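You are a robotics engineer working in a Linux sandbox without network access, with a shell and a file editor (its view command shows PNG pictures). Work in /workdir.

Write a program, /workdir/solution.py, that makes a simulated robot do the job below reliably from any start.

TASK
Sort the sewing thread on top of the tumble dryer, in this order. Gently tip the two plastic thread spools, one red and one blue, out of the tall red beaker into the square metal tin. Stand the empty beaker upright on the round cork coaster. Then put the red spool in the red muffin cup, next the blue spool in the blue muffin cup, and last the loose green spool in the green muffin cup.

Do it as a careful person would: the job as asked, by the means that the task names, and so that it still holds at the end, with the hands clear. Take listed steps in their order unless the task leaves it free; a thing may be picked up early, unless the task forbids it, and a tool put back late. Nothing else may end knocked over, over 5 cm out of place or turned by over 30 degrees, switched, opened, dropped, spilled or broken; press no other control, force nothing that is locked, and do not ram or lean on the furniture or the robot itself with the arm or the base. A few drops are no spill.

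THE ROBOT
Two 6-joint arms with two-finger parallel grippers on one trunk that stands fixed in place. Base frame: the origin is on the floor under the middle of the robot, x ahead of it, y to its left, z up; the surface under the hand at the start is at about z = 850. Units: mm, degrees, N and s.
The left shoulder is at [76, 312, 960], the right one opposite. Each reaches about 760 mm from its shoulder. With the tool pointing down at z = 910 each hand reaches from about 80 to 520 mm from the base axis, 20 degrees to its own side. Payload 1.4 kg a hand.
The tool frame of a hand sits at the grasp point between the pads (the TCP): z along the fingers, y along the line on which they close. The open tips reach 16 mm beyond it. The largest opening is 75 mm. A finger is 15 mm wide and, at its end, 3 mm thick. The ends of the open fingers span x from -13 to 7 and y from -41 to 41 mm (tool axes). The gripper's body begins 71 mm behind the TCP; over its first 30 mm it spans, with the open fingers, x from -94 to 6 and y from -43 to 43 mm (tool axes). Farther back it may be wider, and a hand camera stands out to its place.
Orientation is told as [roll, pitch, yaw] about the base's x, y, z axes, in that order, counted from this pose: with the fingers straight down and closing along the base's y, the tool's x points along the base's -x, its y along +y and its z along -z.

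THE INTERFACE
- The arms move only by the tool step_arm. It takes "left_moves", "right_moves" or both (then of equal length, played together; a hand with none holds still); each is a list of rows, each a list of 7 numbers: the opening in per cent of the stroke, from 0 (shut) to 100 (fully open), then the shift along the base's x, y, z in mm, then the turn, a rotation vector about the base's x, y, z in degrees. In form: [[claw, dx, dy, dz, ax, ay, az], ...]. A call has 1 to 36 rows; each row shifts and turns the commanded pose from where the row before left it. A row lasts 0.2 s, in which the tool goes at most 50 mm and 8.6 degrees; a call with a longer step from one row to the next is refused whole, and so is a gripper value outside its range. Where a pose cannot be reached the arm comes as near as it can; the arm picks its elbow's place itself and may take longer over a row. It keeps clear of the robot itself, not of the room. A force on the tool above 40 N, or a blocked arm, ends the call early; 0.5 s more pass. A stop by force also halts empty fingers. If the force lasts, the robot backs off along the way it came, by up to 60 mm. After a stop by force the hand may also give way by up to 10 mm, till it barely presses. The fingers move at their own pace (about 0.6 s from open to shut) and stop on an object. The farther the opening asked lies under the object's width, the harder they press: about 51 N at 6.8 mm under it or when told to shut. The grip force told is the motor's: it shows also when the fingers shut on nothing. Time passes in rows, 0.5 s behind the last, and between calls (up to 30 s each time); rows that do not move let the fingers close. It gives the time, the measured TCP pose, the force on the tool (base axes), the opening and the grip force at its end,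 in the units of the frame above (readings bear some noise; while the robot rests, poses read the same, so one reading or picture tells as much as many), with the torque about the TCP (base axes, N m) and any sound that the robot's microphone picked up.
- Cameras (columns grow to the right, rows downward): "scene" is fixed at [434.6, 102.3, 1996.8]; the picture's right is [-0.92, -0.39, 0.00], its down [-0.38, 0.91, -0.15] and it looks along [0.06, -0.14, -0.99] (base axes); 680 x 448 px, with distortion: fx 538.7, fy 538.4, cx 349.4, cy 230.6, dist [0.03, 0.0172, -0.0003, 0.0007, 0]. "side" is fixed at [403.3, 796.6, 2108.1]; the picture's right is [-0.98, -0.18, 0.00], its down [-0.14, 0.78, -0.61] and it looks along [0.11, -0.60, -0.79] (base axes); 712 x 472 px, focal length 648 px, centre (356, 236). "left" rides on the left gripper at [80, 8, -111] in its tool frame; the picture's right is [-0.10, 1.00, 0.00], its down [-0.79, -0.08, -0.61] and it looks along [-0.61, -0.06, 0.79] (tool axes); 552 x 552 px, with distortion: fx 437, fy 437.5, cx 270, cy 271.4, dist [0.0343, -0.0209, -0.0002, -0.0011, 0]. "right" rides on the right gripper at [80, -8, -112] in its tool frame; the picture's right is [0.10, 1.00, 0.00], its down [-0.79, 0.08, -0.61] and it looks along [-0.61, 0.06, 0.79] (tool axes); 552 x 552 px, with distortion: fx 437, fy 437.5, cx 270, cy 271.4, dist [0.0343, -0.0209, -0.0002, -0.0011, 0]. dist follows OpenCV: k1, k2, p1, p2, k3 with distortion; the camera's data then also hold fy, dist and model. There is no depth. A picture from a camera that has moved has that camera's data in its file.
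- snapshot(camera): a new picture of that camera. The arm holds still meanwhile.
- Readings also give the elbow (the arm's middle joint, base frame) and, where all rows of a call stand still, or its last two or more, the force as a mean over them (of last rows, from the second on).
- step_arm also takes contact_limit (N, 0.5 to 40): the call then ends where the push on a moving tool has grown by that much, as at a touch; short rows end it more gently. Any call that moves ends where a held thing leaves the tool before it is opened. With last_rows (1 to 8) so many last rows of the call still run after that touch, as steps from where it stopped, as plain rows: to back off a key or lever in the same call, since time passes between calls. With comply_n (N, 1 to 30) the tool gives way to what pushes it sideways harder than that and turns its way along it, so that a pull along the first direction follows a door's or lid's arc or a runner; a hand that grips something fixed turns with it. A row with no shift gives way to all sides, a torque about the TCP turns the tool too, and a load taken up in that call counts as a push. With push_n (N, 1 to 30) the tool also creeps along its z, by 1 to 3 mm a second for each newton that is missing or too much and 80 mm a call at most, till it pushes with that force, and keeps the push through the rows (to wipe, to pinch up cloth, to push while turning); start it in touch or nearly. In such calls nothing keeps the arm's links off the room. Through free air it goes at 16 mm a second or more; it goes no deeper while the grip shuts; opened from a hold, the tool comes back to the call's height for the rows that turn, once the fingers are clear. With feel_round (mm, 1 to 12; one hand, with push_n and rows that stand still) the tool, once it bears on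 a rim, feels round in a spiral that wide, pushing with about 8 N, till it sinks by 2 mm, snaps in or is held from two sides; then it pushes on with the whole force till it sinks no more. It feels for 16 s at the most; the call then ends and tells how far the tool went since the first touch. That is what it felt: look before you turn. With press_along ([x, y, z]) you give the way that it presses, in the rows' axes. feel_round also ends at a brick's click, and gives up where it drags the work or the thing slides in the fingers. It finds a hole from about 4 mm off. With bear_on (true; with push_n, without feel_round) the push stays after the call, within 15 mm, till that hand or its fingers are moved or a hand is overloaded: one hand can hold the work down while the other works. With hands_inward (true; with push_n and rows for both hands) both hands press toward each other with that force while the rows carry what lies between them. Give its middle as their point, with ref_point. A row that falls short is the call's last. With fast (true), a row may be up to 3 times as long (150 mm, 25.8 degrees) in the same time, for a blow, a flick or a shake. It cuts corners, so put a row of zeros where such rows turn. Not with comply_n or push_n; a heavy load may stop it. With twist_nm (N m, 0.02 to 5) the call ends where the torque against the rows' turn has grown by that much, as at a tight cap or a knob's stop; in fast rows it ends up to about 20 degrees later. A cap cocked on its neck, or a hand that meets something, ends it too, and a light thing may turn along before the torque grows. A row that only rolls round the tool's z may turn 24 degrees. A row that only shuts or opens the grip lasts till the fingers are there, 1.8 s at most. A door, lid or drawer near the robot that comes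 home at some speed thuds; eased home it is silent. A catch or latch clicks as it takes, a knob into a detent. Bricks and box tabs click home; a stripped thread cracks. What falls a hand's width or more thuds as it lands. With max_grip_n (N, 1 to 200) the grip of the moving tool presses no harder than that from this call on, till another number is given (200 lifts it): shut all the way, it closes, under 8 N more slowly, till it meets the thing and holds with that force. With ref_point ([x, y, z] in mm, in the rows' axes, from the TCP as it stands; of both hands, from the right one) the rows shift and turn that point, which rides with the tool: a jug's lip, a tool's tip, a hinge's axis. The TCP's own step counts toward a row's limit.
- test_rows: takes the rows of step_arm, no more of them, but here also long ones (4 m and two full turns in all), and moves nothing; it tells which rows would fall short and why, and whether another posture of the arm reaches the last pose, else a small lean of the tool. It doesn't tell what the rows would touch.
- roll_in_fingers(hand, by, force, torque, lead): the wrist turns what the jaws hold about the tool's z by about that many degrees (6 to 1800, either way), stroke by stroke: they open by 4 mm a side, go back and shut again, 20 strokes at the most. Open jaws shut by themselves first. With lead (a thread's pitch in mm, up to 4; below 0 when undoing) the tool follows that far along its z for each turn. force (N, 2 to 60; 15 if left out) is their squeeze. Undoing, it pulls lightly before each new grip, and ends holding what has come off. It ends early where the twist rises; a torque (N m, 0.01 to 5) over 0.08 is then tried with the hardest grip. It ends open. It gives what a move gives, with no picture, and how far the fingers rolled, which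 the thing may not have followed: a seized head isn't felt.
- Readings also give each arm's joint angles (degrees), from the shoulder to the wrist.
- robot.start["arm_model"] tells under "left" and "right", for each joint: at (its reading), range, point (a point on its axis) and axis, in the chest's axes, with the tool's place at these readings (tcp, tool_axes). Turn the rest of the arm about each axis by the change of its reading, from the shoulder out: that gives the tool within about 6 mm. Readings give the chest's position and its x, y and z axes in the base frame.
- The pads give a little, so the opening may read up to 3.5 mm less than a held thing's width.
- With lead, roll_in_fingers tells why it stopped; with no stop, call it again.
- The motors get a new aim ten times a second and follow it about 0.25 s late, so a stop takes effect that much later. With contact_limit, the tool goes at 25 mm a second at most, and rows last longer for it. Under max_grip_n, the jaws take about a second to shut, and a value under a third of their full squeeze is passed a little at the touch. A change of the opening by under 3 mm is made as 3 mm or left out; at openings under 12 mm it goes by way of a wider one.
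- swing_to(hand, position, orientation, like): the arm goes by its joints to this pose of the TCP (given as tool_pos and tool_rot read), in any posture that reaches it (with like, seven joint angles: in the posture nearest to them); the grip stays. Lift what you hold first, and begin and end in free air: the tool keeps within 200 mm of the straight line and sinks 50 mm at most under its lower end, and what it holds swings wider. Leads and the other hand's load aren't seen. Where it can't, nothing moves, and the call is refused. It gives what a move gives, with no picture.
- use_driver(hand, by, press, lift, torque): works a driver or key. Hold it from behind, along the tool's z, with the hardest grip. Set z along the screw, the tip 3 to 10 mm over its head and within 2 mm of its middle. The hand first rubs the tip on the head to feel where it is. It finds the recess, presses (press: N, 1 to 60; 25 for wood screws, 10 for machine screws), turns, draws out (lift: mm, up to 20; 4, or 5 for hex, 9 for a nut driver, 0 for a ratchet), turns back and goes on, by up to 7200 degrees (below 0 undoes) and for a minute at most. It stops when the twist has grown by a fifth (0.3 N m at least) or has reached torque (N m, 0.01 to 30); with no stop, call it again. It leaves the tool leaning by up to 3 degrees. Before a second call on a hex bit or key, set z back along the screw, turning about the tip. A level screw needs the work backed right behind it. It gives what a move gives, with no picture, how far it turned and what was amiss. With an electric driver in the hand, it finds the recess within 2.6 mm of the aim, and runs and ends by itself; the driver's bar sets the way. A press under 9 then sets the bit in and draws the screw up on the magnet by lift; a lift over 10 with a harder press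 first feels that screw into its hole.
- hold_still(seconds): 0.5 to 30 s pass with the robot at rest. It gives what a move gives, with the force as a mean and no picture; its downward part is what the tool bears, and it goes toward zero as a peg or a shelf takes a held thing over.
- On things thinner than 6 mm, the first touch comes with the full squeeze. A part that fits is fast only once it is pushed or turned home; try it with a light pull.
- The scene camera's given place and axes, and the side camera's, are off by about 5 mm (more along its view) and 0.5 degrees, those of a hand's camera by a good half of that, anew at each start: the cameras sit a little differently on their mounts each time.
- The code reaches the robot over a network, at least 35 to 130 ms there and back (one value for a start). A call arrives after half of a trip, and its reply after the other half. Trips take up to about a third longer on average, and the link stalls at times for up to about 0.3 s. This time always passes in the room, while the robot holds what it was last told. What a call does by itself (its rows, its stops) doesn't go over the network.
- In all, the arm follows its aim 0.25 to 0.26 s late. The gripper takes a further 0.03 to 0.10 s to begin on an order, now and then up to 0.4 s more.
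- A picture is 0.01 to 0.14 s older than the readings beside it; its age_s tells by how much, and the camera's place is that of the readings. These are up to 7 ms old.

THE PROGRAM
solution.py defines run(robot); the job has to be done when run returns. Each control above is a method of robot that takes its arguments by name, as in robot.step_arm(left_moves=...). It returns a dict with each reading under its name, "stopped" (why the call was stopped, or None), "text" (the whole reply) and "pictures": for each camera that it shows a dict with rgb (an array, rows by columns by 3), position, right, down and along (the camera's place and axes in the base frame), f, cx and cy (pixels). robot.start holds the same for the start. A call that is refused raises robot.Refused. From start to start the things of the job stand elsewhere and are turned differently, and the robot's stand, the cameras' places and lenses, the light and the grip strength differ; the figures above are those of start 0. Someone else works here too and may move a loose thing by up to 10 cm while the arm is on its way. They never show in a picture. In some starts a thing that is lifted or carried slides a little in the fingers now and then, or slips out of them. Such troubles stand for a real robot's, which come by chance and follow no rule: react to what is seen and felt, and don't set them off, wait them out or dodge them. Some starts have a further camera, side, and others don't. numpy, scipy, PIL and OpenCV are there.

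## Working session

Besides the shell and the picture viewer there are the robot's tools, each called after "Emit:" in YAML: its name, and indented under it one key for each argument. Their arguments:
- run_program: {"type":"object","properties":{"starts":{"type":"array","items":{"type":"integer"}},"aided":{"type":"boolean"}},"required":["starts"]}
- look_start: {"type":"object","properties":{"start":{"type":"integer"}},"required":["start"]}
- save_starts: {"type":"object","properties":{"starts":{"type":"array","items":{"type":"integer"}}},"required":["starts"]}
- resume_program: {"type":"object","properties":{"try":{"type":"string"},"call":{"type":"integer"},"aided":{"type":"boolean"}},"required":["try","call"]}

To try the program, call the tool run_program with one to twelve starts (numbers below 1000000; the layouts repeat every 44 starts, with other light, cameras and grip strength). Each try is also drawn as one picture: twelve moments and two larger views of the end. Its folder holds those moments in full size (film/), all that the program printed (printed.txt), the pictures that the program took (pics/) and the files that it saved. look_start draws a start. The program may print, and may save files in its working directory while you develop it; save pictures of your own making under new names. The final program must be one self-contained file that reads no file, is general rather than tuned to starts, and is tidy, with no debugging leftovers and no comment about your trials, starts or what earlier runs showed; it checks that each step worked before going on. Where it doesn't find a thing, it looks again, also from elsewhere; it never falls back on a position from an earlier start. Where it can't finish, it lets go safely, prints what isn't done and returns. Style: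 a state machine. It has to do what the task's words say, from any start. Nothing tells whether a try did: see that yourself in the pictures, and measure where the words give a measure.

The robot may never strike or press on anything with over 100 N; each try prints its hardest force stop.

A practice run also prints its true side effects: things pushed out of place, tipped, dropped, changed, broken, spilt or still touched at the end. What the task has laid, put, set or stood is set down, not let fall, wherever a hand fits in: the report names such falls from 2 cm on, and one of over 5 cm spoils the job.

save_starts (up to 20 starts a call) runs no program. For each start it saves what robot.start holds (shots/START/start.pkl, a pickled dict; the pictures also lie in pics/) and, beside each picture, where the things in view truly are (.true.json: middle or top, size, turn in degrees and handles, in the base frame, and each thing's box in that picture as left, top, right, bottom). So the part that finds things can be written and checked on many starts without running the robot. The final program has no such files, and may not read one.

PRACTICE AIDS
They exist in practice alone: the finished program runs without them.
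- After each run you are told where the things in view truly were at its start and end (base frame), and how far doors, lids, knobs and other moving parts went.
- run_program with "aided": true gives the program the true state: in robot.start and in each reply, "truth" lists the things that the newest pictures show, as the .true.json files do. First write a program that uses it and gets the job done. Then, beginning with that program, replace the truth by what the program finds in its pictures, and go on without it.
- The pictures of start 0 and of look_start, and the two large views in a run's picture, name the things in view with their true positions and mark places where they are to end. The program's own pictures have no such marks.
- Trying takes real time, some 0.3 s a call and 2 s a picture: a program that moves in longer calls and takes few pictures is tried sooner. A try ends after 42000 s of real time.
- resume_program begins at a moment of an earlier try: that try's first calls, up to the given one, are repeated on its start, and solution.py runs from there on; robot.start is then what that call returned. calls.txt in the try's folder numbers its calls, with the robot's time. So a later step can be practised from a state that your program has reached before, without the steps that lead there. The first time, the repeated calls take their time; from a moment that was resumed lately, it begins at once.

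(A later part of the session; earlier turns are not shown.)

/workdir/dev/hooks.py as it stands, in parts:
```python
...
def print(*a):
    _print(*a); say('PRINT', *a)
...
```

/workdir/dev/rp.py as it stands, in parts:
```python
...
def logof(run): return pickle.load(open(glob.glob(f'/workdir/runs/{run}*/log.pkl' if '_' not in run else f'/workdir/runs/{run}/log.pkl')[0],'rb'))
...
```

```bash
cd /workdir; sed -n 140,185p src/p6*.py; grep -v "^      true" runs/007_start4/dev.txt | cut -c1-200 | head -110
```

```text
        sight = moved(turned, eye[:3, :3].T[2:] - 0.22 * eye[:3, :3].T[1:2])[:, 0]
        cameras = target - unit(sight) * away[:, None]
        poses = shift(cameras - origin(turned @ eye)) @ turned
        steep = np.degrees(np.arcsin(-unit(sight)[:, 2]))
        merit = (0.25 * np.minimum(steep, 55) - 12 * np.abs(np.log(away / distance)) - 0.02 * np.abs(roll)
                 + 0.6 * np.minimum(self.sight_room(cameras, target), 18))
        for earlier in avoid:
            merit -= 20 * ramp(norm(cameras - earlier), 130.0, 30.0)
        return self.moves(arm, poses, merit, arm.balls(), 25.0)

    def beaker_grips(self, arm):
        """Side grips on the beaker's lower half, as level as the camera beneath the hand allows."""
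        foot = origin(self.scene.pose(self.scene.beaker))
        heading, pitch, height = grid(np.arange(-45, 46, 5), [22, 24, 26, 29], [52, 56, 60, 64])
        poses = shift(foot + height[:, None] * UP) @ aim(bearing(arm.hand, foot) + heading, pitch)
        palm = distance_to("beaker", moved(shift(-foot) @ poses, PALM)).min(-1)
        merit = 2 * np.minimum(palm, 5.0) - 0.4 * pitch - 0.25 * height - 0.05 * np.abs(heading)
        return self.moves(arm, poses, merit, hand_balls(STROKE), 3.0, skip=[self.scene.beaker], enough=16.0,
                          gap=STROKE, entries=lambda pose: [np.outer([-62, -30], unit(pose[:3, 2] * [1, 1, k])) for k in (0.5, 1)])

    def beaker_stands(self, arm, foot):
        """Poses that stand the held beaker upright with its foot at a point."""
        ahead = moved(inverse(arm.hold), np.array([[0.0, 0.0, 0.0], [0.0, 0.0, 1.0]]))
        facing = np.degrees(np.arctan2(*(ahead[1] - ahead[0])[1::-1]))
        heading = np.arange(-60.0, 61.0, 5.0)
        poses = shift(foot) @ turn(2, bearing(arm.hand, foot) + heading - facing) @ inverse(arm.hold)
        return self.moves(arm, poses, -0.05 * np.abs(heading), arm.balls(touch=12.0), 0.0, enough=16.0,
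                          entries=lambda pose: [[11 * UP]])

    def relief(self, margin):
        """Heights of everything on the top, grown by a margin, in cells of 2 mm."""
        x, y = np.meshgrid(np.arange(0.0, 1200.0, 2.0), np.arange(-700.0, 700.0, 2.0), indexing="ij")
        heights = np.where(y > self.scene.counter_edge - margin, COUNTER_HEIGHT, 0.0)
        for thing in self.scene.things:
            if thing.located:
                pose = self.scene.pose(thing)
                corners = moved(pose, SKETCH[thing.kind])
                if thing is self.scene.tin:
                    beyond = beyond_tin_wall(moved(inverse(pose), np.stack([x, y, 0 * x], -1)))
                    heights = np.maximum(heights, (beyond < 0) * TIN_WALL)
                    covered = np.abs(beyond + TIN_WALL / 2) < margin + TIN_WALL / 2
                else:
                    covered = np.hypot(x - pose[0, 3], y - pose[1, 3]) < norm(corners[:, :2] - pose[:2, 3]).max() + margin
                heights = np.maximum(heights, covered * (corners[:, 2].max() - TOP))
        return TOP + heights + margin

  #5 scene: bea rc bc gc coa tin gs+new[ 422 -305  103]  
  #6 side: bea rc bc gc coa tin gs+8[ 419 -298    0]  
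  #7 left: coa+5[461 162   0] jump [11.3 -0.7  8.1] 
  #8 right: rc+4[ 467 -225    0] bc+3[ 557 -225    0] coa+3[459 160   0] tin+3[595 -53  77] gs jump [ 4.5 -4.2 -0.5] 
== take_beaker #8 t=9.4
  #10 left: bea+3[599 224   0] coa tin+3[598 -52  76] jump [-3.7  0.7 -3.1] 
  #12 left: bea  
  #15 in(3) [599.3 224.6 914. ] head 37 pitch 26 lean 0 gap 75 room 12.7 merit -4.1 miss [ 0.2  0.1 -0.5]
  #16 close gap 68.4 force 22.9
  #18 left:  hold [ 0.5  0.5 -8.4 -0.3  6.9  0.7]
== pour #18 t=26.6
  #20 left: tin  
  #27 scene: rc bc gc coa tin rs+new[ 544 -107   22] bs+new[ 638 -128  156] gs  
== stand_beaker #27 t=55.4
  #29 left: tin  hold [-1.   0.1  0.  -0.1 -8.1  0.2]
  #30 scene: rc bc gc tin rs bs gs  
  #31 side: rc bc gc tin rs bsS gs  
  #34 left: tin  hold [ 0.4 -0.3 -3.1  0.4  5.  -0.7]
  #35 scene: rc bc gc tin rs bsS gs  
  #36 side: rc bc gc tin rs bsS gs  
  #38 left: tin  hold [ 1.1  0.2  3.8 -0.1 -3.6  0.3]
  #39 scene: rc bc gc tin rs bsS gs  
  #40 side: rc bc gc tin rs bsS gs  
  #52 in(12) [470.7 159.  917.7] head -19 pitch 26 lean -1 gap None room 12.0 merit 13.7 miss [ 2.7 -1.   5.8]
  #56 left: bea+3[470 158   0] tin jump [-1.9  1.5  0.5] 
  #58 left: bea rc bc coa tin jump [ 0.3 -2.3 -0.4] 
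== take_spool #58 t=88.9
  #60 right: rc bc tin rs bs+4[ 632 -122  142]  
  #62 right: rs jump [ 1.5 -0.3 -3.3] 
  #74 in(12) [ 540.5 -103.8  877.4] head 1 pitch 74 lean -10 gap 46 room 4.9 merit 6.4 miss [-0.4 -0.5  0.2]
  #75 close gap 23.1 force 12.8
  #77 right: bc tin bs  
== put_spool #77 t=120.1
  #79 right: rc bc  
  #84 in(5) [ 464.5 -223.   887.6] head 11 pitch 72 lean -9 gap None room 4.7 merit 3.2 miss [-0.4  0.4  0.5]
  #88 right: rc bc tin bs+3[ 636 -123  150] gs  
== take_spool #88 t=135.2
  #90 right: bc gc tin bs+4[ 632 -124  143]  
  #92 right: tin  
  #93 scene: bea rc bc tin  
  #94 side: bea gc coa tin  
  #102 in(8) [ 630.4 -120.8  876.5] head -23 pitch 55 lean 10 gap 36 room 2.1 merit 5.0 miss [-0.6 -0.5 -0.9]
  #103 close gap 23.1 force 9.4
  #105 right: gc tin  
== put_spool #105 t=157.7
  #108 right: rc bc gc tin jump [-0.6  2.  -0.1] 
  #118 in(10) [ 554.5 -222.6  879.7] head -21 pitch 60 lean 0 gap None room 3.8 merit 4.8 miss [1.9 0.3 2.6]
  #122 right: rc tin  
== take_spool #122 t=182.0
  #124 right: rc tin MISSING-gs  
  #126 scene: bea rc gc tin gs MISSING-bc  
  #128 right: rc tin MISSING-bc MISSING-gs  
  #130 scene: bea rc gc tin gs MISSING-bc  
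  #132 right: rc MISSING-bc MISSING-gs  
  #134 scene: bea rc gc tin gs MISSING-bc  
  #136 right: bea tin gs MISSING-bc  
  #149 in(12) [ 417.8 -306.7  879.5] head 60 pitch 36 lean 0 gap 50 room 11.0 merit 9.6 miss [14.2 20.  36.1]
PRINT Setback: something is in the way of the grip on the green spool
== recover #149 t=229.4
  #155 scene: bea rc gc tin MISSING-bc MISSING-gs  
  #156 side: bea rc gc coa tin MISSING-bc MISSING-gs  
  #157 left: bea rc coa tin MISSING-bc MISSING-gs  
  #158 right: bea coa tin MISSING-bc MISSING-gs  
  #160 scene: bea rc gc tin MISSING-bc MISSING-gs  
  #161 side: bea rc gc coa tin MISSING-bc MISSING-gs  
  #162 left: bea rc coa tin MISSING-bc MISSING-gs  
  #163 right: bea coa tin MISSING-rc MISSING-bc MISSING-gs  
  #165 right: rc tin gs+42[ 444 -268   58] MISSING-bc  
  #168 left: rc gc tin MISSING-bc jump [-2.4  2.  -2.7] 
  #171 right: coa tin MISSING-rc MISSING-bc  
  #174 left: rc tin gs MISSING-bc  
  #177 right: gc tin MISSING-bc  
  #180 left: bea gc coa tin MISSING-bc  
  #183 right: coa tin MISSING-bc  
  #186 left: gc tin MISSING-bc  
  #189 right: tin MISSING-bc  
  #192 left: bea coa MISSING-bc  
  #195 right: coa bea MISSING-bc jump [ 2.  -0.4 -3.1] 
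  #198 left: MISSING-bc  
PRINT Setback: the blue cup is nowhere to be seen
== recover #199 t=318.5
  #202 scene: bea rc gc coa tin gs MISSING-bc  
  #203 side: bea rc gc coa tin gs MISSING-bc  
  #204 left: bea rc coa tin MISSING-bc  
  #205 right: bea gc coa tin gs MISSING-rc MISSING-bc jump [-0.5  0.6  3.6] 
  #206 scene: bea rc gc coa tin gs MISSING-bc  
  #207 scene: bea rc gc coa tin gs MISSING-bc  
  #208 side: bea rc gc coa tin gs MISSING-bc  
  #209 left: bea rc coa tin MISSING-bc  
  #210 right: bea gc coa tin gs MISSING-rc MISSING-bc  
  #212 right: rc gc tin gs MISSING-bc  
  #215 left: rc gc tin MISSING-bc jump [0.9 1.2 2.2] 
  #218 right: coa tin MISSING-rc MISSING-bc MISSING-gs  
  #221 left: rc tin MISSING-bc MISSING-gs jump [-0.6  2.1 -4.4] 
  #224 right: gc tin MISSING-bc MISSING-gs  
  #227 left: bea gc coa tin MISSING-bc MISSING-gs jump [3.  0.6 0.5] 
  #230 right: coa tin MISSING-bc MISSING-gs  
  #233 left: gc tin MISSING-bc MISSING-gs  
  #236 right: tin MISSING-bc MISSING-gs  
  #239 left: bea coa MISSING-bc MISSING-gs  
  #242 right: bea coa MISSING-bc MISSING-gs jump [ 1.3  0.1 -2.9] 
  #245 left: MISSING-bc MISSING-gs  
PRINT Setback: the blue cup is nowhere to be seen
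== recover #246 t=394.8
  #249 scene: bea rc gc coa tin gs MISSING-bc  
  #250 side: bea rc gc coa tin gs MISSING-bc  
  #251 left: bea rc coa tin MISSING-bc  
  #252 right: bea gc coa tin gs MISSING-rc MISSING-bc jump [-0.3  0.2  3.6] 
  #253 scene: bea rc gc coa tin gs MISSING-bc  
  #254 scene: bea rc gc coa tin gs MISSING-bc  
```

View /workdir/runs/007_start4/film.png

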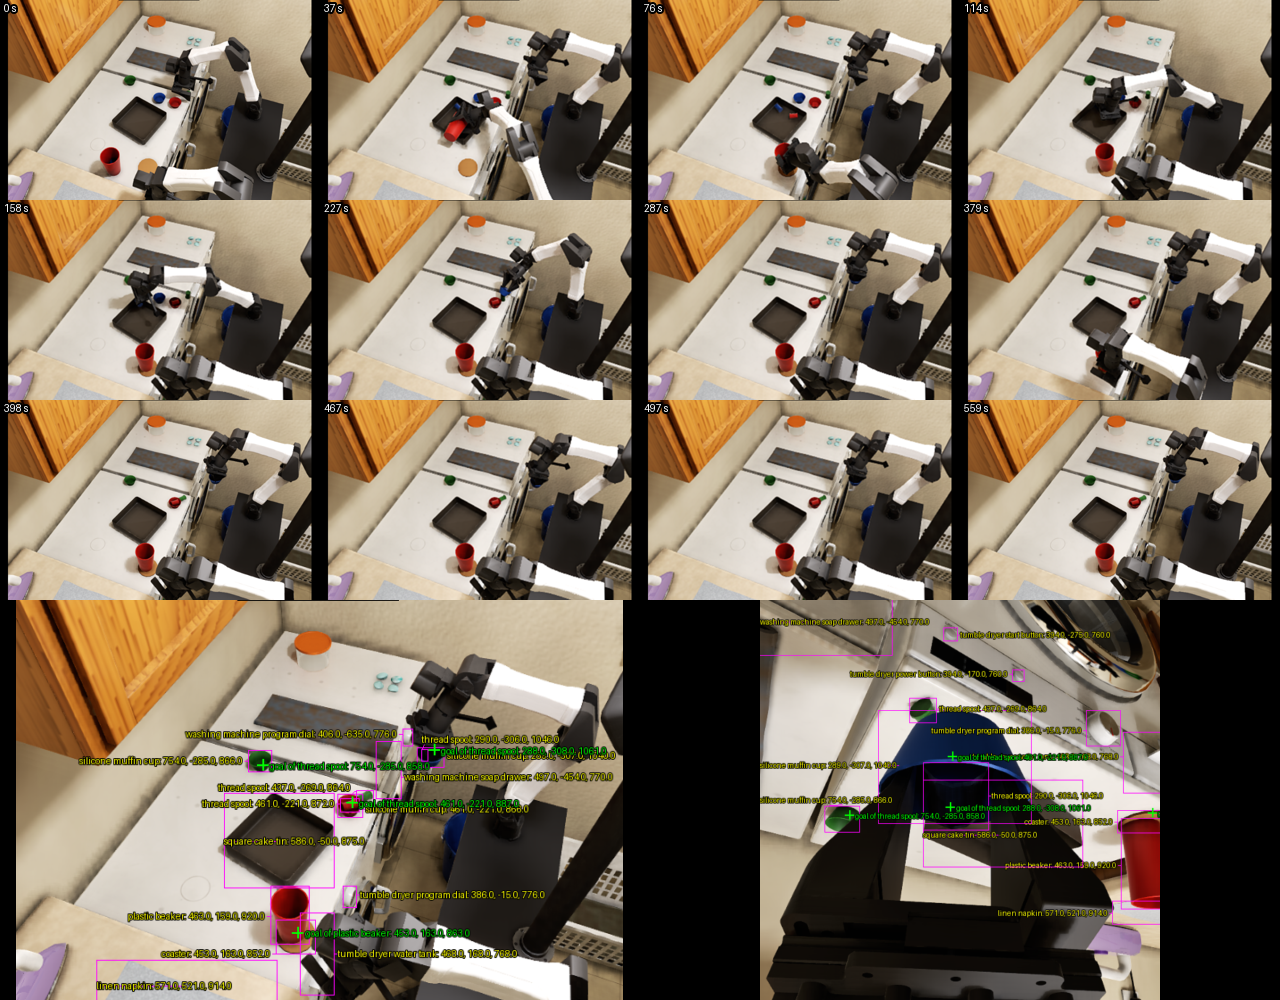

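```bash
cd /workdir; grep -n -A14 "== put_spool #105" runs/007_start4/dev.txt | cut -c1-200; sed -n 105,126p runs/007_start4/calls.txt | cut -c1-250; ls runs/007_start4 runs/007_start4/film; cat dev/hooks.py; cat dev/rp.py
```

```text
70:== put_spool #105 t=157.7
71-      true spool [ 549 -221  900] yaw 68.0 tilt 84
72-      true spool [ 556 -221  905] yaw 68.0 tilt 85
73-  #108 right: rc bc gc tin jump [-0.6  2.  -0.1] 
74-      true spool [ 552 -226  905] yaw 68.0 tilt 85
75-      true spool [ 554 -225  908] yaw 68.0 tilt 85
76-      true spool [ 555 -225  891] yaw 68.0 tilt 85
77-      true spool [ 554 -225  887] yaw 68.0 tilt 85
78-      true spool [ 555 -226  876] yaw 68.0 tilt 85
79-      true cup [ 553 -225  870] yaw 1.0 tilt 13
80-  #118 in(10) [ 554.5 -222.6  879.7] head -21 pitch 60 lean 0 gap None room 3.8 merit 4.8 miss [1.9 0.3 2.6]
81-      true spool [ 553 -223  873] yaw 73.0 tilt 96
82-      true spool [ 547 -223  903] yaw 73.0 tilt 95
83-      true cup [ 546 -223  896] yaw -2.0 tilt 1
84-      true spool [ 521 -221  923] yaw 85.0 tilt 75
105 157.8 s snapshot
106 161.0 s step_arm
107 162.3 s step_arm
108 162.4 s snapshot
109 163.8 s step_arm
110 165.0 s step_arm
111 166.8 s step_arm
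112 167.9 s step_arm
113 169.1 s step_arm
114 170.7 s step_arm
115 171.9 s step_arm
116 173.1 s step_arm
117 174.2 s step_arm
118 175.4 s step_arm
119 176.4 s step_arm
120 178.8 s step_arm
121 182.0 s step_arm
122 182.0 s snapshot
123 184.0 s step_arm
124 184.1 s snapshot
125 186.7 s step_arm
126 186.8 s snapshot
runs/007_start4:
calls.txt
dev.txt
film
film.png
log.pkl
pics
printed.txt
solution.py

runs/007_start4/film:
00_0s.png
01_37s.png
02_76s.png
03_114s.png
04_158s.png
05_227s.png
06_287s.png
07_379s.png
08_398s.png
09_467s.png
10_497s.png
11_559s.png


# ---- development hooks ----
import pickle, time, copy, traceback
np.set_printoptions(suppress=True, precision=1, linewidth=200)
LOG = []
LINES = []
def say(*a):
    LINES.append(' '.join(str(x) for x in a))
    open('dev.txt', 'a').write(LINES[-1] + '\n')
_print = print
def print(*a):
    _print(*a); say('PRINT', *a)
def things_of(T): return T['things'] if isinstance(T, dict) else T or []
class Recorder:
    def __init__(s, robot):
        s.r = robot; s.start = robot.start; s.Refused = robot.Refused; s.n = 0; s.truth = robot.start.get('truth'); s.last = robot.start; s.known = {}
        s.watch(s.truth)
    def watch(s, T):
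        for t in things_of(T):
            if not any(k in t['name'] for k in ('spool', 'beaker', 'coaster', 'tin', 'muffin')): continue
            old = s.known.setdefault(t['name'], []); c = np.array(t['centre'])
            if not any(norm(c - o) < 3.5 for o in old):
                old.append(c)
                if s.n: say('      true', t['name'].split()[-1], c.astype(int), 'yaw', t.get('yaw'), 'tilt', t.get('tilt'))
    def __getattr__(s, name):
        def call(**kw):
            if s.n > 1500: raise RuntimeError('too long')
            r = getattr(s.r, name)(**kw); s.n += 1
            if r.get('truth') is not None: s.truth = r['truth']; s.watch(s.truth)
            if 'time_s' in r: s.last = r
            LOG.append(('call', s.n, name, kw, r))
            snd = [l[:150] for l in r.get('text', '').split('\n') if 'sound' in l.lower() or 'heard' in l.lower()]
            if snd or r.get('stopped'): say('  #%d' % s.n, 'STOP' if r.get('stopped') else '', r.get('stopped') or '', *snd)
            return r
        return call
def state_of(sc, arms):
    return dict(belief=copy.deepcopy(sc.belief.__dict__), things={t.name: dict(t.__dict__) for t in sc.things},
                other=copy.deepcopy({k: getattr(sc, k) for k in ('mounts', 'last_joints', 'mount_known', 'counter_edge')}),
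                arms={h: dict(copy.deepcopy({k: v for k, v in a.__dict__.items() if k not in ('robot', 'scene', 'held')}), held=a.held.name if a.held else None) for h, a in arms.items()})
SHORT = lambda t: ''.join(w[0] for w in t.name.split()) if ' ' in t.name else t.name[:3]
_look = Job.look
def look(self, camera):
    st = state_of(self.scene, self.arms); arm = self.arms.get(camera); seen = []
    if arm: pre, hold = arm.pose, arm.hold
    before = {t: self.scene.spot(t).copy() for t in self.scene.things if t.located}
    try: seen = _look(self, camera)
    finally: LOG.append(('look', self.robot.n, camera, st, state_of(self.scene, self.arms), [t.name for t in seen]))
    def d(t):
        mv = 99 if t not in before else norm(self.scene.spot(t) - before[t])
        return SHORT(t) + ('' if mv < 2.5 else ('+new' if t not in before else '+%.0f' % mv) + str(self.scene.belief[t.name].round().astype(int))) + ('S' if t.kind == 'spool' and t.colour != 'green' and not t.lying else '')
    j = step_between(pre, arm.pose) if arm else np.zeros(6)
    say('  #%d %s:' % (self.robot.n, camera), *map(d, seen), *['MISSING-' + SHORT(t) for t in self.scene.things if t.missing], ('jump %s' % j[:3]) if norm(j[:3]) > 2 else '',
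        ('hold %s' % step_between(hold, arm.hold)) if arm and arm.held and arm.hold is not hold else '')
    return seen
Job.look = look
_go = Job.go_in
def go_in(self, arm, m):
    n = self.robot.n; r = _go(self, arm, m); z = m.pose[:3, 2]
    say('  #%d in(%d)' % (self.robot.n, self.robot.n - n), origin(m.pose), 'head %.0f pitch %.0f lean %.0f' % (np.degrees(np.arctan2(z[1], z[0])), tilt(m.pose) - 90, np.degrees(np.arcsin(m.pose[2, 1]))),
        'gap', m.gap and round(m.gap), 'room %.1f merit %.1f' % (m.room, m.merit), 'miss', origin(arm.pose) - origin(m.pose)); return r
Job.go_in = go_in
_close = Arm.close
def close(self, force):
    _close(self, force); say('  #%d close gap %.1f force %s' % (self.robot.n, self.gap, self.robot.last[self.hand + '_finger_force']))
Arm.close = close
def _wrap(name):
    f = getattr(Job, name)
    def g(self):
        say('== %s #%d t=%s' % (name, self.robot.n, self.robot.last.get('time_s')))
        LOG.append(('state', self.robot.n, name, state_of(self.scene, self.arms), dict(poured=self.poured, sorted=set(self.sorted), tin_offset=self.tin_offset.copy())))
        return f(self)
    setattr(Job, name, g)
for _n in 'draw_tin take_beaker pour stand_beaker take_spool free_spool put_spool return_tin finish recover give_up'.split(): _wrap(_n)
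def run(robot):
    t0 = time.time(); rec = Recorder(robot)
    try:
        job = Job(rec); job.run()
    except Exception:
        say(traceback.format_exc()); _print(LINES[-1][-600:])
    finally:
        say('calls', rec.n, 'robot time', rec.last.get('time_s'), 'real %.0f' % (time.time() - t0), 'cpu %.0f' % time.process_time())
        _print(LINES[-1])
        pickle.dump((robot.start, LOG), open('log.pkl', 'wb'))
from lib import *
import sys,copy
class R: pass
def logof(run): return pickle.load(open(glob.glob(f'/workdir/runs/{run}*/log.pkl' if '_' not in run else f'/workdir/runs/{run}/log.pkl')[0],'rb'))
def restore(start,st):
    r=R(); r.start=start; sc=Scene(start); sc.belief.__dict__.update(copy.deepcopy(st['belief']))
    for t in sc.things: t.__dict__.update(st['things'][t.name])
    sc.__dict__.update(copy.deepcopy(st['other'])); arms={h:Arm(r,sc,h) for h in SIDE}
    for h,a in arms.items():
        a.__dict__.update(copy.deepcopy(st['arms'][h])); a.held=next((t for t in sc.things if t.name==a.held),None)
    return sc,arms
def relook(start,L,n,pre=None):
    l=next(l for l in L if l[0]=='look' and l[1]==n); rep=next(c for c in L if c[0]=='call' and c[1]==n)[4]
    sc,arms=restore(start,l[3]); pic=Picture(rep['pictures'][l[2]])
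    if pre: pre(sc)
    a=arms.get(l[2])
    if a and a.held:
        h=a.hold; ok=sc.review_hold(l[2],pic,a); print('   hold',ok,step_between(h,a.hold))
    seen=sc.update(l[2],pic,arms)
    print(n,l[2],[(t.name,sc.belief[t.name].round().tolist()) if t.kind=='spool' else t.name for t in seen],'odd',[t.name for t in LAST['s'] if t not in seen],'missing',[t.name for t in sc.things if t.missing])
    return sc,arms,pic,l[2]
if __name__=='__main__':
    start,L=logof(sys.argv[1]); ims=[]
    for n in map(int,sys.argv[2:]):
        sc,arms,pic,c=relook(start,L,n); ims.append(draw(sc,c,pic,LAST['s'],str(n)))
    sheet(ims,min(3,len(ims)),k=.85 if len(ims)>2 else 1)
```

```bash
cd /workdir/dev; cat > q.py <<'E'
from rp import *
start,L=logof('007_start4')
for c in L:
    if c[0]=='call' and 103<=c[1]<=123:
        r=c[4]; kw=c[3]; m=kw.get('right_moves')
        print(c[1],c[2],(len(m),round(m[0][0],1)) if m else kw, r.get('right_tool_pos'),r.get('right_tool_rot'),r.get('right_finger_gap'),r.get('right_finger_force'),r.get('right_ft_force'))
E
python3 q.py; python3 rp.py 007_start4 105 108 122
```

```text
103 step_arm (5, 0.0) [626.5, -121.5, 876.7] [14.9, -31.3, -46.6] 23.1 9.4 [6.0, 3.6, 2.6]
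104 step_arm (10, 0.0) [619.4, -120.4, 924.6] [15.2, -31.2, -46.6] 23.1 10.0 [-7.2, -4.2, -1.2]
105 snapshot {'camera': 'right'} None None None None None
106 step_arm (12, 0.0) [545.8, -221.8, 910.0] [2.5, -28.1, -23.7] 23.1 9.6 [-1.8, -0.5, 1.6]
107 step_arm (4, 0.0) [551.9, -221.4, 915.5] [3.9, -29.6, -24.5] 23.1 9.8 [4.4, 2.0, -0.7]
108 snapshot {'camera': 'right'} None None None None None
109 step_arm (3, 0.0) [548.3, -226.8, 915.7] [3.1, -29.0, -24.5] 23.1 9.6 [4.0, 1.9, -2.1]
110 step_arm (3, 0.0) [549.7, -222.7, 918.4] [3.6, -29.2, -24.3] 23.1 9.0 [-1.2, -0.1, -1.7]
111 step_arm (6, 0.0) [551.1, -225.7, 900.9] [3.5, -29.7, -24.5] 23.1 9.8 [0.1, 0.7, 1.2]
112 step_arm (3, 0.0) [549.4, -222.9, 896.9] [3.6, -29.4, -24.3] 23.1 9.5 [0.9, -0.2, 1.5]
113 step_arm (3, 0.0) [549.6, -225.7, 897.0] [3.6, -29.4, -24.7] 23.1 9.6 [-1.7, -0.6, -0.1]
114 step_arm (5, 0.0) [550.6, -224.4, 886.1] [3.3, -29.6, -24.5] 23.1 10.1 [2.2, 0.4, 4.6]
115 step_arm (3, 0.0) [551.4, -225.7, 885.6] [3.4, -29.9, -24.4] 23.1 10.0 [1.6, 0.3, 6.8]
116 step_arm (3, 0.0) [551.2, -224.2, 883.4] [3.9, -30.2, -24.8] 23.1 9.6 [1.2, 0.2, 6.7]
117 step_arm (3, 0.0) [551.6, -224.0, 883.3] [3.5, -29.9, -24.5] 23.1 10.0 [-5.2, -1.4, 3.9]
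118 step_arm (3, 0.0) [551.8, -224.3, 881.9] [3.6, -29.8, -24.4] 23.1 9.9 [-0.7, 0.2, 7.9]
119 step_arm (2, 45.1) [551.3, -224.2, 872.5] [3.3, -29.3, -24.3] 33.5 0.1 [-0.9, 0.1, 4.4]
120 step_arm (9, 45.1) [545.0, -223.8, 903.6] [2.9, -27.4, -24.2] 33.8 0.1 [-1.6, -0.9, -3.2]
121 step_arm (6, 100.0) [518.7, -222.7, 925.8] [2.5, -8.2, -9.1] 33.8 0.0 [10.0, 1.3, 2.7]
122 snapshot {'camera': 'right'} None None None None None
123 step_arm (6, 100.0) [402.9, -299.7, 945.3] [2.3, -2.2, -17.9] 33.8 0.0 [9.0, 0.5, 1.2]
   hold True [0. 0. 0. 0. 0. 0.]
105 right ['green cup', 'tin'] odd [] missing []
   hold True [0. 0. 0. 0. 0. 0.]
108 right ['red cup', 'blue cup', 'green cup', 'tin'] odd [] missing []
122 right ['red cup', 'tin'] odd [] missing []
```

View /workdir/dev/z.png

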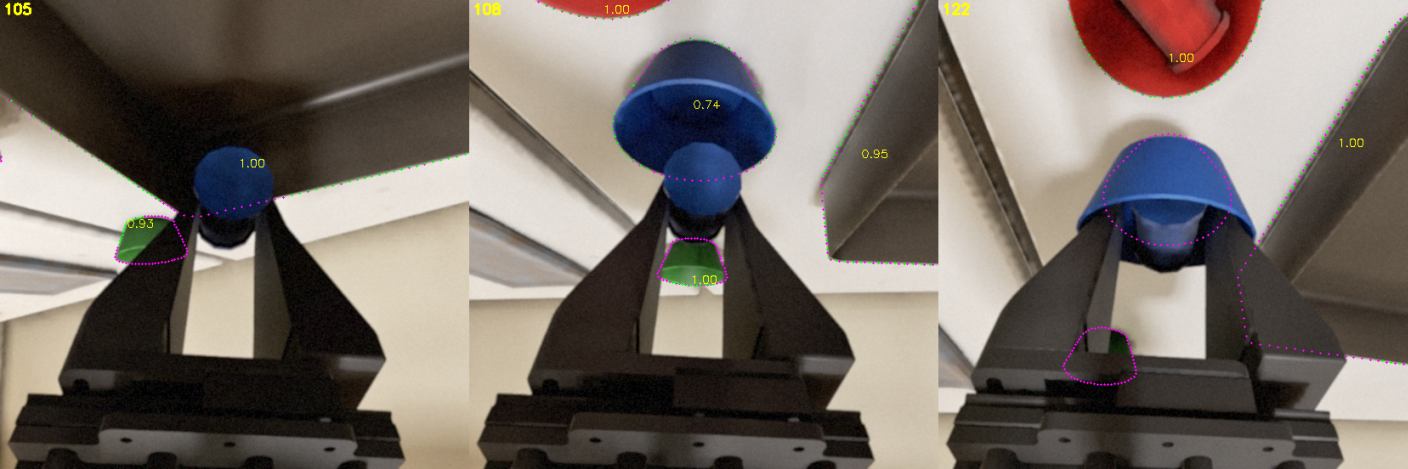

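```bash
cd /workdir; grep -v "^      true" runs/007_start14/dev.txt | cut -c1-200 | head -40; echo; grep -v "^      true" runs/007_start26/dev.txt | cut -c1-200 | head -110
```

```text
  #5 scene: bea bc gc coa tin gs+new[ 452 -323    0]  
  #6 side: bea rc bc gc coa tin gs  
  #7 left: bea coa jump [-3.4  3.3 -4.1] 
  #8 right: rc+5[ 378 -237    0] bc tin+4[505 -41  89] gs jump [3.4 3.  2.1] 
== take_beaker #8 t=8.6
  #10 left: bea coa tin jump [1.  1.2 1.6] 
  #15 left: bea jump [ 2.3 -2.9 -2.4] 
  #20 in(5) [519.8 130.8 906. ] head 20 pitch 26 lean 0 gap 75 room 6.4 merit -8.2 miss [ 0.8 -0.8  0.5]
  #21 close gap 69.1 force 23.7
  #23 left:  hold [-1.7  0.7  6.9 -0.   0.2  0.1]
== pour #23 t=31.7
  #26 left: gc tin jump [ 1.7 -0.5 -1.7] 
  #37 scene: bc gc coa tin rs+new[582  29  -2] bs+new[519  24  32] gs  
== stand_beaker #37 t=72.6
PRINT Setback: there is no way to stand the beaker on the coaster
== recover #37 t=72.6
  #40 scene: bc gc coa tin rs bs gs  
  #41 side: rc bc gc coa tin rs bs gs  
  #42 left: bc gc coa tin  
  #43 right: rc bc+3[ 498 -232    0] gc+3[ 601 -289    0] coa tin rs gs+3[ 452 -320    1] jump [-0.6  0.1 -2.7] 
== stand_beaker #43 t=77.9
PRINT Setback: there is no way to stand the beaker on the coaster
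== recover #43 t=77.9
  #46 scene: rc bc gc coa tin rs+4[584  31  -2] bs gs  
  #47 side: rc bc gc coa tin rs bs gs  
  #48 left: bc gc coa tin  
  #49 right: rc bc gc coa tin gs  
== stand_beaker #49 t=83.8
PRINT Setback: there is no way to stand the beaker on the coaster
== recover #49 t=83.8
  #52 scene: bc gc coa tin rs bs gs  
  #53 side: rc bc gc coa tin rs bs gs  
  #54 left: bc gc coa tin  
  #55 right: rc bc gc coa tin gs  
== stand_beaker #55 t=89.8
PRINT Setback: there is no way to stand the beaker on the coaster
== recover #55 t=89.8
  #58 scene: bc gc coa tin rs bs gs  
  #59 side: rc bc gc coa tin rs bs gs  
  #60 left: bc gc coa tin  

  #5 scene: bea rc bc gc coa tin gs  
  #6 side: bea rc bc gc coa tin gs  
  #7 left: coa+3[543 276   0] tin MISSING-gc jump [-0.2  4.4 -1.2] 
  #8 right: rc bc gc coa tin gs jump [ 0.3  5.3 -0.7] 
== draw_tin #8 t=9.1
  #14 left: bea tin jump [ 2.2  0.7 -0.2] 
  #26 in(12) [702.6 150.4 892. ] head 24 pitch 34 lean 0 gap 30 room 13.0 merit 7.4 miss [-1.3  1.1 -4.4]
  #27 close gap 2.9 force 32.5
  #34 scene: bea rc bc gc coa tin+3[546  35  24] gs  
  #35 side: bea rc bc gc coa tin gs  
  #36 left: gc coa tin gs  
  #37 right: rc bc gc coa tin gs  
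== take_beaker #37 t=55.1
  #39 left: bea coa jump [ 1.1 -1.5 -1.2] 
  #41 left: bea jump [-1.3 -0.1 -1.6] 
  #49 in(8) [739.4 287.7 906. ] head 19 pitch 24 lean 0 gap 75 room 8.2 merit -4.7 miss [1.2 0.4 0.6]
  #50 close gap 67.0 force 23.4
  #52 left:  hold [-4.3 -0.3  7.9  0.1 -0.5 -0.2]
== pour #52 t=76.6
  #54 left: tin  
  #63 scene: rc bc gc coa tin rs+new[522 -59 103] gs  
  #64 scene: rc bc gc coa tin rs gs  
  #65 side: rc bc gc coa tin+3[545  34  24] rs+5[522 -53   0]S bs+new[497 -61   0]S gs  
== stand_beaker #65 t=108.9
  #68 left: coa  
  #74 in(6) [532.8 275.5 911.2] head 2 pitch 24 lean 0 gap None room 12.0 merit 13.7 miss [-0.1  0.2 -0.1]
  #78 left: bea+3[538 274   0] tin+3[546  36  24]  
  #80 left: bea gc coa tin  
== take_spool #80 t=131.4
  #82 right: bea coa tin jump [ 1.8 -3.5 -0.1] 
  #84 right: rc bc gc tin rs+3[526 -52 108] jump [ 1.4 -3.4  1.5] 
== free_spool #84 t=139.9
  #88 right: rc bc tin rs+4[527 -56 114]  
  #91 right: bea rs  
  #93 right: bea coa tin  
  #94 scene: bea rc bc gc coa tin rs+13[532 -44   0]S  
  #96 right: rc bc gc tin jump [ 0.6  1.5 -1.6] 
  #97 scene: bea rc bc gc coa tin  
  #98 side: bea rc bc gc tin gs  
  #102 in(4) [540.3 -37.  901.3] head 4 pitch 62 lean 0 gap 38 room 0.0 merit 13.8 miss [0.7 0.  0.3]
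== take_spool #104 t=199.5
  #106 right: rc tin  
  #108 right: bea coa tin  
  #110 right: rc bc gc tin rs+24[526 -51 114]  
== free_spool #110 t=210.2
  #112 right: rc bc rs+3[526 -55 114] jump [-1.3  1.4  2.8] 
  #118 right: rc bc coa tin jump [ 0.3 -0.8 -2. ] 
  #119 scene: bea rc bc gc coa tin rs  
  #122 right: bea rc bc coa tin  
  #123 scene: bea rc bc gc coa tin rs  
  #125 right: rc bc gc tin gs  
  #126 scene: bea rc bc gc coa tin rs  
  #128 right: tin+4[544  34  25] rs bs  
  #138 in(9) [534.2 -51.  895.7] head 31 pitch 77 lean -12 gap 38 room 0.0 merit 7.4 miss [4.3 2.1 4.7]
== take_spool #140 t=286.8
  #142 right: bea coa tin rs+11[527 -47 104] bs  
  #144 right: coa tin rs  
  #156 in(12) [531.6 -47.7 876.5] head 58 pitch 74 lean -10 gap 36 room 0.5 merit 1.6 miss [0.7 0.9 3.4]
  #157 close gap 23.2 force 11.9
  #159 right: tin bs  
== put_spool #159 t=314.4
  #161 right: rc bc gc tin+4[545  31  24] gs  
  #169 in(8) [ 598.6 -152.7  882.9] head 45 pitch 66 lean 0 gap None room 4.0 merit 4.4 miss [ 0.3 -0.2  1.2]
  #173 right: rc bc tin gs  
== take_spool #173 t=334.6
  #175 right: tin jump [-0.3 -2.  -1.1] 
  #177 right: rc bc tin bs gs  
== free_spool #177 t=344.2
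  #179 right: rc bc coa tin  
  #180 scene: bea rc bc gc coa tin  
  #181 side: bea rc bc gc tin  
  #183 right: rc bc gc tin  
  #184 scene: bea rc bc gc coa tin gs  
  #185 side: bea rc bc gc tin gs  
  #187 right: rc bc gc tin gs  
  #188 scene: bea rc bc gc coa tin gs  
  #189 side: bea rc bc gc tin  
  #191 right: bea rc bc tin  
  #192 scene: bea rc bc gc coa tin gs  
  #193 side: bea rc bc gc tin gs  
  #195 right: bea rc bc tin  
  #196 scene: bea rc bc gc coa tin gs  
  #197 side: bea rc bc gc tin gs  
  #199 right: bea rc bc tin  
  #200 scene: bea rc bc gc coa tin gs  
  #201 side: bea rc bc gc tin gs  
PRINT Setback: the place of the blue spool doesn't settle
== recover #201 t=385.5
  #207 scene: bea rc bc gc coa tin gs  
  #208 side: bea rc bc gc tin+6[544  34  25] bs+3[497 -62 114] gs  
  #209 left: bea gc coa tin gs  
  #210 right: bea rc bc gc coa tin gs  
== take_spool #210 t=395.2
  #212 right: bs  
== free_spool #212 t=399.6
  #215 right: bea coa tin  
  #216 scene: bea rc bc gc coa tin  
  #217 side: bea rc bc gc tin  
  #219 right: rc bc gc tin bs+5[501 -64 113] gs  
  #221 right: rc bc tin bs gs  
  #225 right: bea rc bc tin  
  #226 scene: bea rc bc gc coa tin  
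  #227 side: bea rc bc gc tin gs  
  #229 right: rc bc gc tin gs  
  #230 scene: bea rc bc gc coa tin  
  #231 side: bea rc bc gc tin  
  #233 right: rc bc tin  
  #234 scene: bea rc bc gc coa tin  
  #235 side: bea rc bc gc tin  
PRINT Setback: the place of the blue spool doesn't settle
```

```bash
cd /workdir/dev; python3 rp.py 007_start26 84 128 177 179 183 212; cat lib.py | head -60; cat mock.py
```

```text
84 right ['red cup', 'blue cup', 'green cup', 'tin', ('red spool', [526.0, -52.0, 108.0])] odd ['blue spool'] missing []
128 right ['tin', ('red spool', [526.0, -54.0, 117.0]), ('blue spool', [499.0, -60.0, 120.0])] odd [] missing []
177 right ['red cup', 'blue cup', 'tin', ('blue spool', [499.0, -60.0, 113.0]), ('green spool', [529.0, -191.0, 0.0])] odd [] missing []
179 right ['red cup', 'blue cup', 'coaster', 'tin'] odd [] missing []
183 right ['red cup', 'blue cup', 'green cup', 'tin'] odd [] missing []
212 right [('blue spool', [498.0, -60.0, 115.0])] odd [] missing []
from common import *
import time
for f in sorted(glob.glob('/workdir/src/p*.py')): exec(compile(open(f).read(),f,'exec'))
np.set_printoptions(suppress=True,precision=1,linewidth=200)
class FakeArm:
    def __init__(s,r,h): s.joints=read_joints(r,h); s.gap=r[h+'_finger_gap']; s.held=None
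def errs(sc,T,seen=None):
    o=[]; off=np.median([sc.spot(t)-T[t.name.replace(' ','_')][:2] for t in sc.things if t.located and t.name.replace(' ','_') in T],0)
    for t in sc.things:
        k=t.name.replace(' ','_')
        if k not in T:
            if t.located: o.append(f'{k}:FALSE{sc.spot(t)}')
            continue
        if not t.located: o.append(k+':NONE'); continue
        e=norm(sc.spot(t)-T[k][:2]-off); s=f'{e:.0f}'
        if t is sc.tin: s+='/%.0f'%((sc.belief['tin'][2]-T['tin_yaw']+45)%90-45)
        if t.kind=='spool' and t.lying: s+='L'
        o.append((k+':BAD' if e>8 else '')+s+('' if seen is None or t in seen else '-'))
    return ' '.join(o)
def draw(sc,c,pic,sightings=None,label=''):
    im=np.ascontiguousarray((255*(pic.rgb[:,:,::-1]/255)**.7).astype(np.uint8)); view=inverse(sc.camera(c,pic))
    for t in sc.things:
        if t.located:
            P=view@sc.pose(t); X,_=pic.silhouette(t.kind,P)
            for u in pic.pixels(moved(P,X)): cv2.circle(im,tuple(np.clip(u,-9,999).round().astype(int).tolist()),1,(255,0,255),-1)
    for t,s in (sightings or {}).items():
        for u in s[0].pixels: cv2.circle(im,tuple(u.round().astype(int).tolist()),1,(0,255,0),-1)
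        cv2.putText(im,'%.2f'%s[0].support,tuple(s[0].pixels.mean(0).astype(int).tolist()),0,.45,(0,255,255),1)
    cv2.putText(im,label,(4,16),0,.55,(0,255,255),2)
    return cv2.resize(im,(552,552)) if im.shape[0]!=552 else im
def sheet(ims,n=4,f='/workdir/dev/z.png',k=1.0):
    ims=list(ims)
    while len(ims)%n: ims.append(ims[0]*0)
    im=np.vstack([np.hstack(ims[i:i+n]) for i in range(0,len(ims),n)]); cv2.imwrite(f,cv2.resize(im,None,fx=k,fy=k,interpolation=cv2.INTER_AREA))
LAST={}
_ab=Scene.absorb
def _absorb(self,name,picture,sightings): LAST['s']=dict(sightings); return _ab(self,name,picture,sightings)
Scene.absorb=_absorb
from t4 import *
import traceback
class Mock:
    class Refused(Exception): pass
    def __init__(s,n):
        s.start=load(n); T=truth(n); s.rng=np.random.default_rng(n); s.t=0; s.n=0
        s.P={h:read_pose(s.start,h) for h in SIDE}; s.gap={h:75. for h in SIDE}; s.held={}
        s.X={k.replace('_',' '):shift(*T[k][:2],TOP+(20 if 'spool' in k else 0))@turn(2,T['tin_yaw'] if k=='tin' else 0) for k in T if k not in('dial','tin_yaw')}
        s.tin0=origin(s.X['tin']).copy(); s.incup={}; s.notes=[]
    def reply(s):
        r={'stopped':None}
        for h,P in s.P.items():
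            r[h+'_tool_pos']=origin(P); r[h+'_tool_rot']=Rotation.from_matrix(P[:3,:3]*[-1,1,-1]).as_euler('xyz',degrees=True)
            r[h+'_joint angles']=np.insert(solve_joints(h,P)[0],2,0); r[h+'_finger_gap']=s.gap[h]
        return r
    def hold_still(s,seconds): s.t+=seconds; return s.reply()
    def step_arm(s,max_grip_n=None,**kw):
        (k,rows),=kw.items(); h=k[:-6]; s.n+=1; s.t+=.2*len(rows)+.6; assert 1<=len(rows)<=36
        for row in rows:
            row=np.array(row); assert norm(row[1:4])<=50 and norm(row[4:])<=8.6 and 0<=row[0]<=100,row
            P0=s.P[h]; P=nudge(row[1:])@P0; P[:3,3]=origin(P0)+row[1:4]; s.P[h]=P
            if h in s.held and row[0]>0:
                n,H=s.held.pop(h)
                if 'spool' in n:
                    c=n.replace('spool','cup'); d=origin(s.X[n])-origin(s.X[c]); s.notes.append('%s d%.0f z%.0f'%(n[0],norm(d[:2]),d[2])); del s.X[n]
            if h in s.held:
                n,H=s.held[h]; old=origin(s.X[n]).copy(); s.X[n]=P@H
                if n=='tin':
                    for m in('red spool','blue spool'):
                        if m in s.X: s.X[m]=shift((origin(s.X[n])-old)*[1,1,0])@s.X[m]
                if n=='beaker' and tilt(s.X[n])>110 and 'red spool' not in s.X and not s.incup:
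                    s.incup={1:1}; B=s.X[n]; lip=moved(B,ring(40,130,36)); lip=lip[lip[:,2].argmin()]; fl=unit(B[:3,2]*[1,1,0]); Ti=inverse(s.X['tin'])
                    s.notes.append('lip %.0f %s flow %.0f'%(lip[2]-850,moved(Ti,lip[None])[0,:2].round(),np.degrees(np.arctan2(fl[1],fl[0]))))
                    for m in('red spool','blue spool'):
                        while 1:
                            p=moved(Ti,(lip+fl*s.rng.uniform(50,170)+s.rng.normal(0,30,3))[None])[0,:2]; y=s.rng.uniform(0,180)
                            if abs(p[0])>75: y=90
                            elif abs(p[1])>75: y=0
                            e=np.abs([np.cos(np.radians(y)),np.sin(np.radians(y))]); lim=96-20*e-13.9*e[::-1]
                            X=s.X['tin']@shift(*np.clip(p,-lim,lim),4.)@turn(2,y)@spool_rest(True)
                            if m=='red spool' or distance_to('spool',moved(inverse(s.X['red spool'])@X,SKIN['spool'])).min()>0 and norm(origin(X)-origin(s.X['red spool']))>28: break
                        s.X[m]=X
            elif row[0]==0 and max_grip_n:
                d={n:(distance_to(n.split()[-1],moved(inverse(X),origin(P)[None]))[0]) for n,X in s.X.items() if 'cup' not in n}
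                n=min(d,key=d.get); s.gap[h]=0
                if d[n]<4:
                    H=inverse(P)@s.X[n]; s.held[h]=(n,seated(H) if 'spool' in n else H); s.gap[h]={'beaker':67,'tin':3}.get(n,39 if abs(H[1,2])>.75 else 24)
            else:
                s.gap[h]=row[0]*.75; tips=moved(P,np.vstack(fingers(s.gap[h]))); dv=(origin(P)-origin(P0))*[1,1,0]
                for m in('red spool','blue spool'):
                    if m in s.X and 1<norm(dv)<5 and abs(row[3])<1.5 and distance_to('spool',moved(inverse(s.X[m]),tips)).min()<0: s.X[m]=shift(dv*.8)@s.X[m]
        return s.reply()
def look(self,camera):
    r=self.robot; r.t+=.1; r.looks=getattr(r,'looks',0)+1; held=[a.held for a in self.arms.values()]; seen=[]
    for t in self.scene.things:
        if t.sought and t not in held and t.name in r.X:
            X=r.X[t.name]; ly=t.kind=='spool' and tilt(X)>45; yaw=np.degrees(np.arctan2(*X[1::-1,2 if ly else 0]))
            self.scene.put(t,[*origin(X)[:2],yaw if ly or t.kind=='tin' else 0],shift(self.scene.floor(origin(X)[None,:2])[0]*UP)@spool_rest(ly) if t.kind=='spool' else None,1.); seen.append(t)
    self.scene.counter_edge=max(self.scene.counter_edge,*(r.X[k][1,3]+50 for k in('beaker','coaster') if k not in [getattr(h,'name',0) for h in held]))
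    return seen
Job.look=look; Scene.update=lambda *a:[]; Scene.follow_hand=lambda *a:None; USUAL_TRAIL*=0
SEQ=[]
def _w(name,ab):
    f=getattr(Job,name)
    def g(self): SEQ.append(ab); return f(self)
    setattr(Job,name,g)
for n,ab in dict(draw_tin='D',take_beaker='B',pour='P',stand_beaker='S',take_spool='t',free_spool='F',put_spool='p',return_tin='R',finish='.',recover='!',give_up='X').items(): _w(n,ab)
if __name__=='__main__':
  for n in (map(int,sys.argv[1:])):
    SEQ.clear(); m=Mock(n); t0=time.time(); j=Job(m)
    for t in j.scene.things: t.located=False
    look(j,'scene')
    try: j.run()
    except Exception: print(traceback.format_exc()[-900:])
    print(n,''.join(SEQ),m.notes,'tin %.0f'%norm(origin(m.X['tin'])-m.tin0),'calls',m.n,'looks',m.looks,'t %.0f cpu %.0f'%(m.t,time.time()-t0),flush=True)
```

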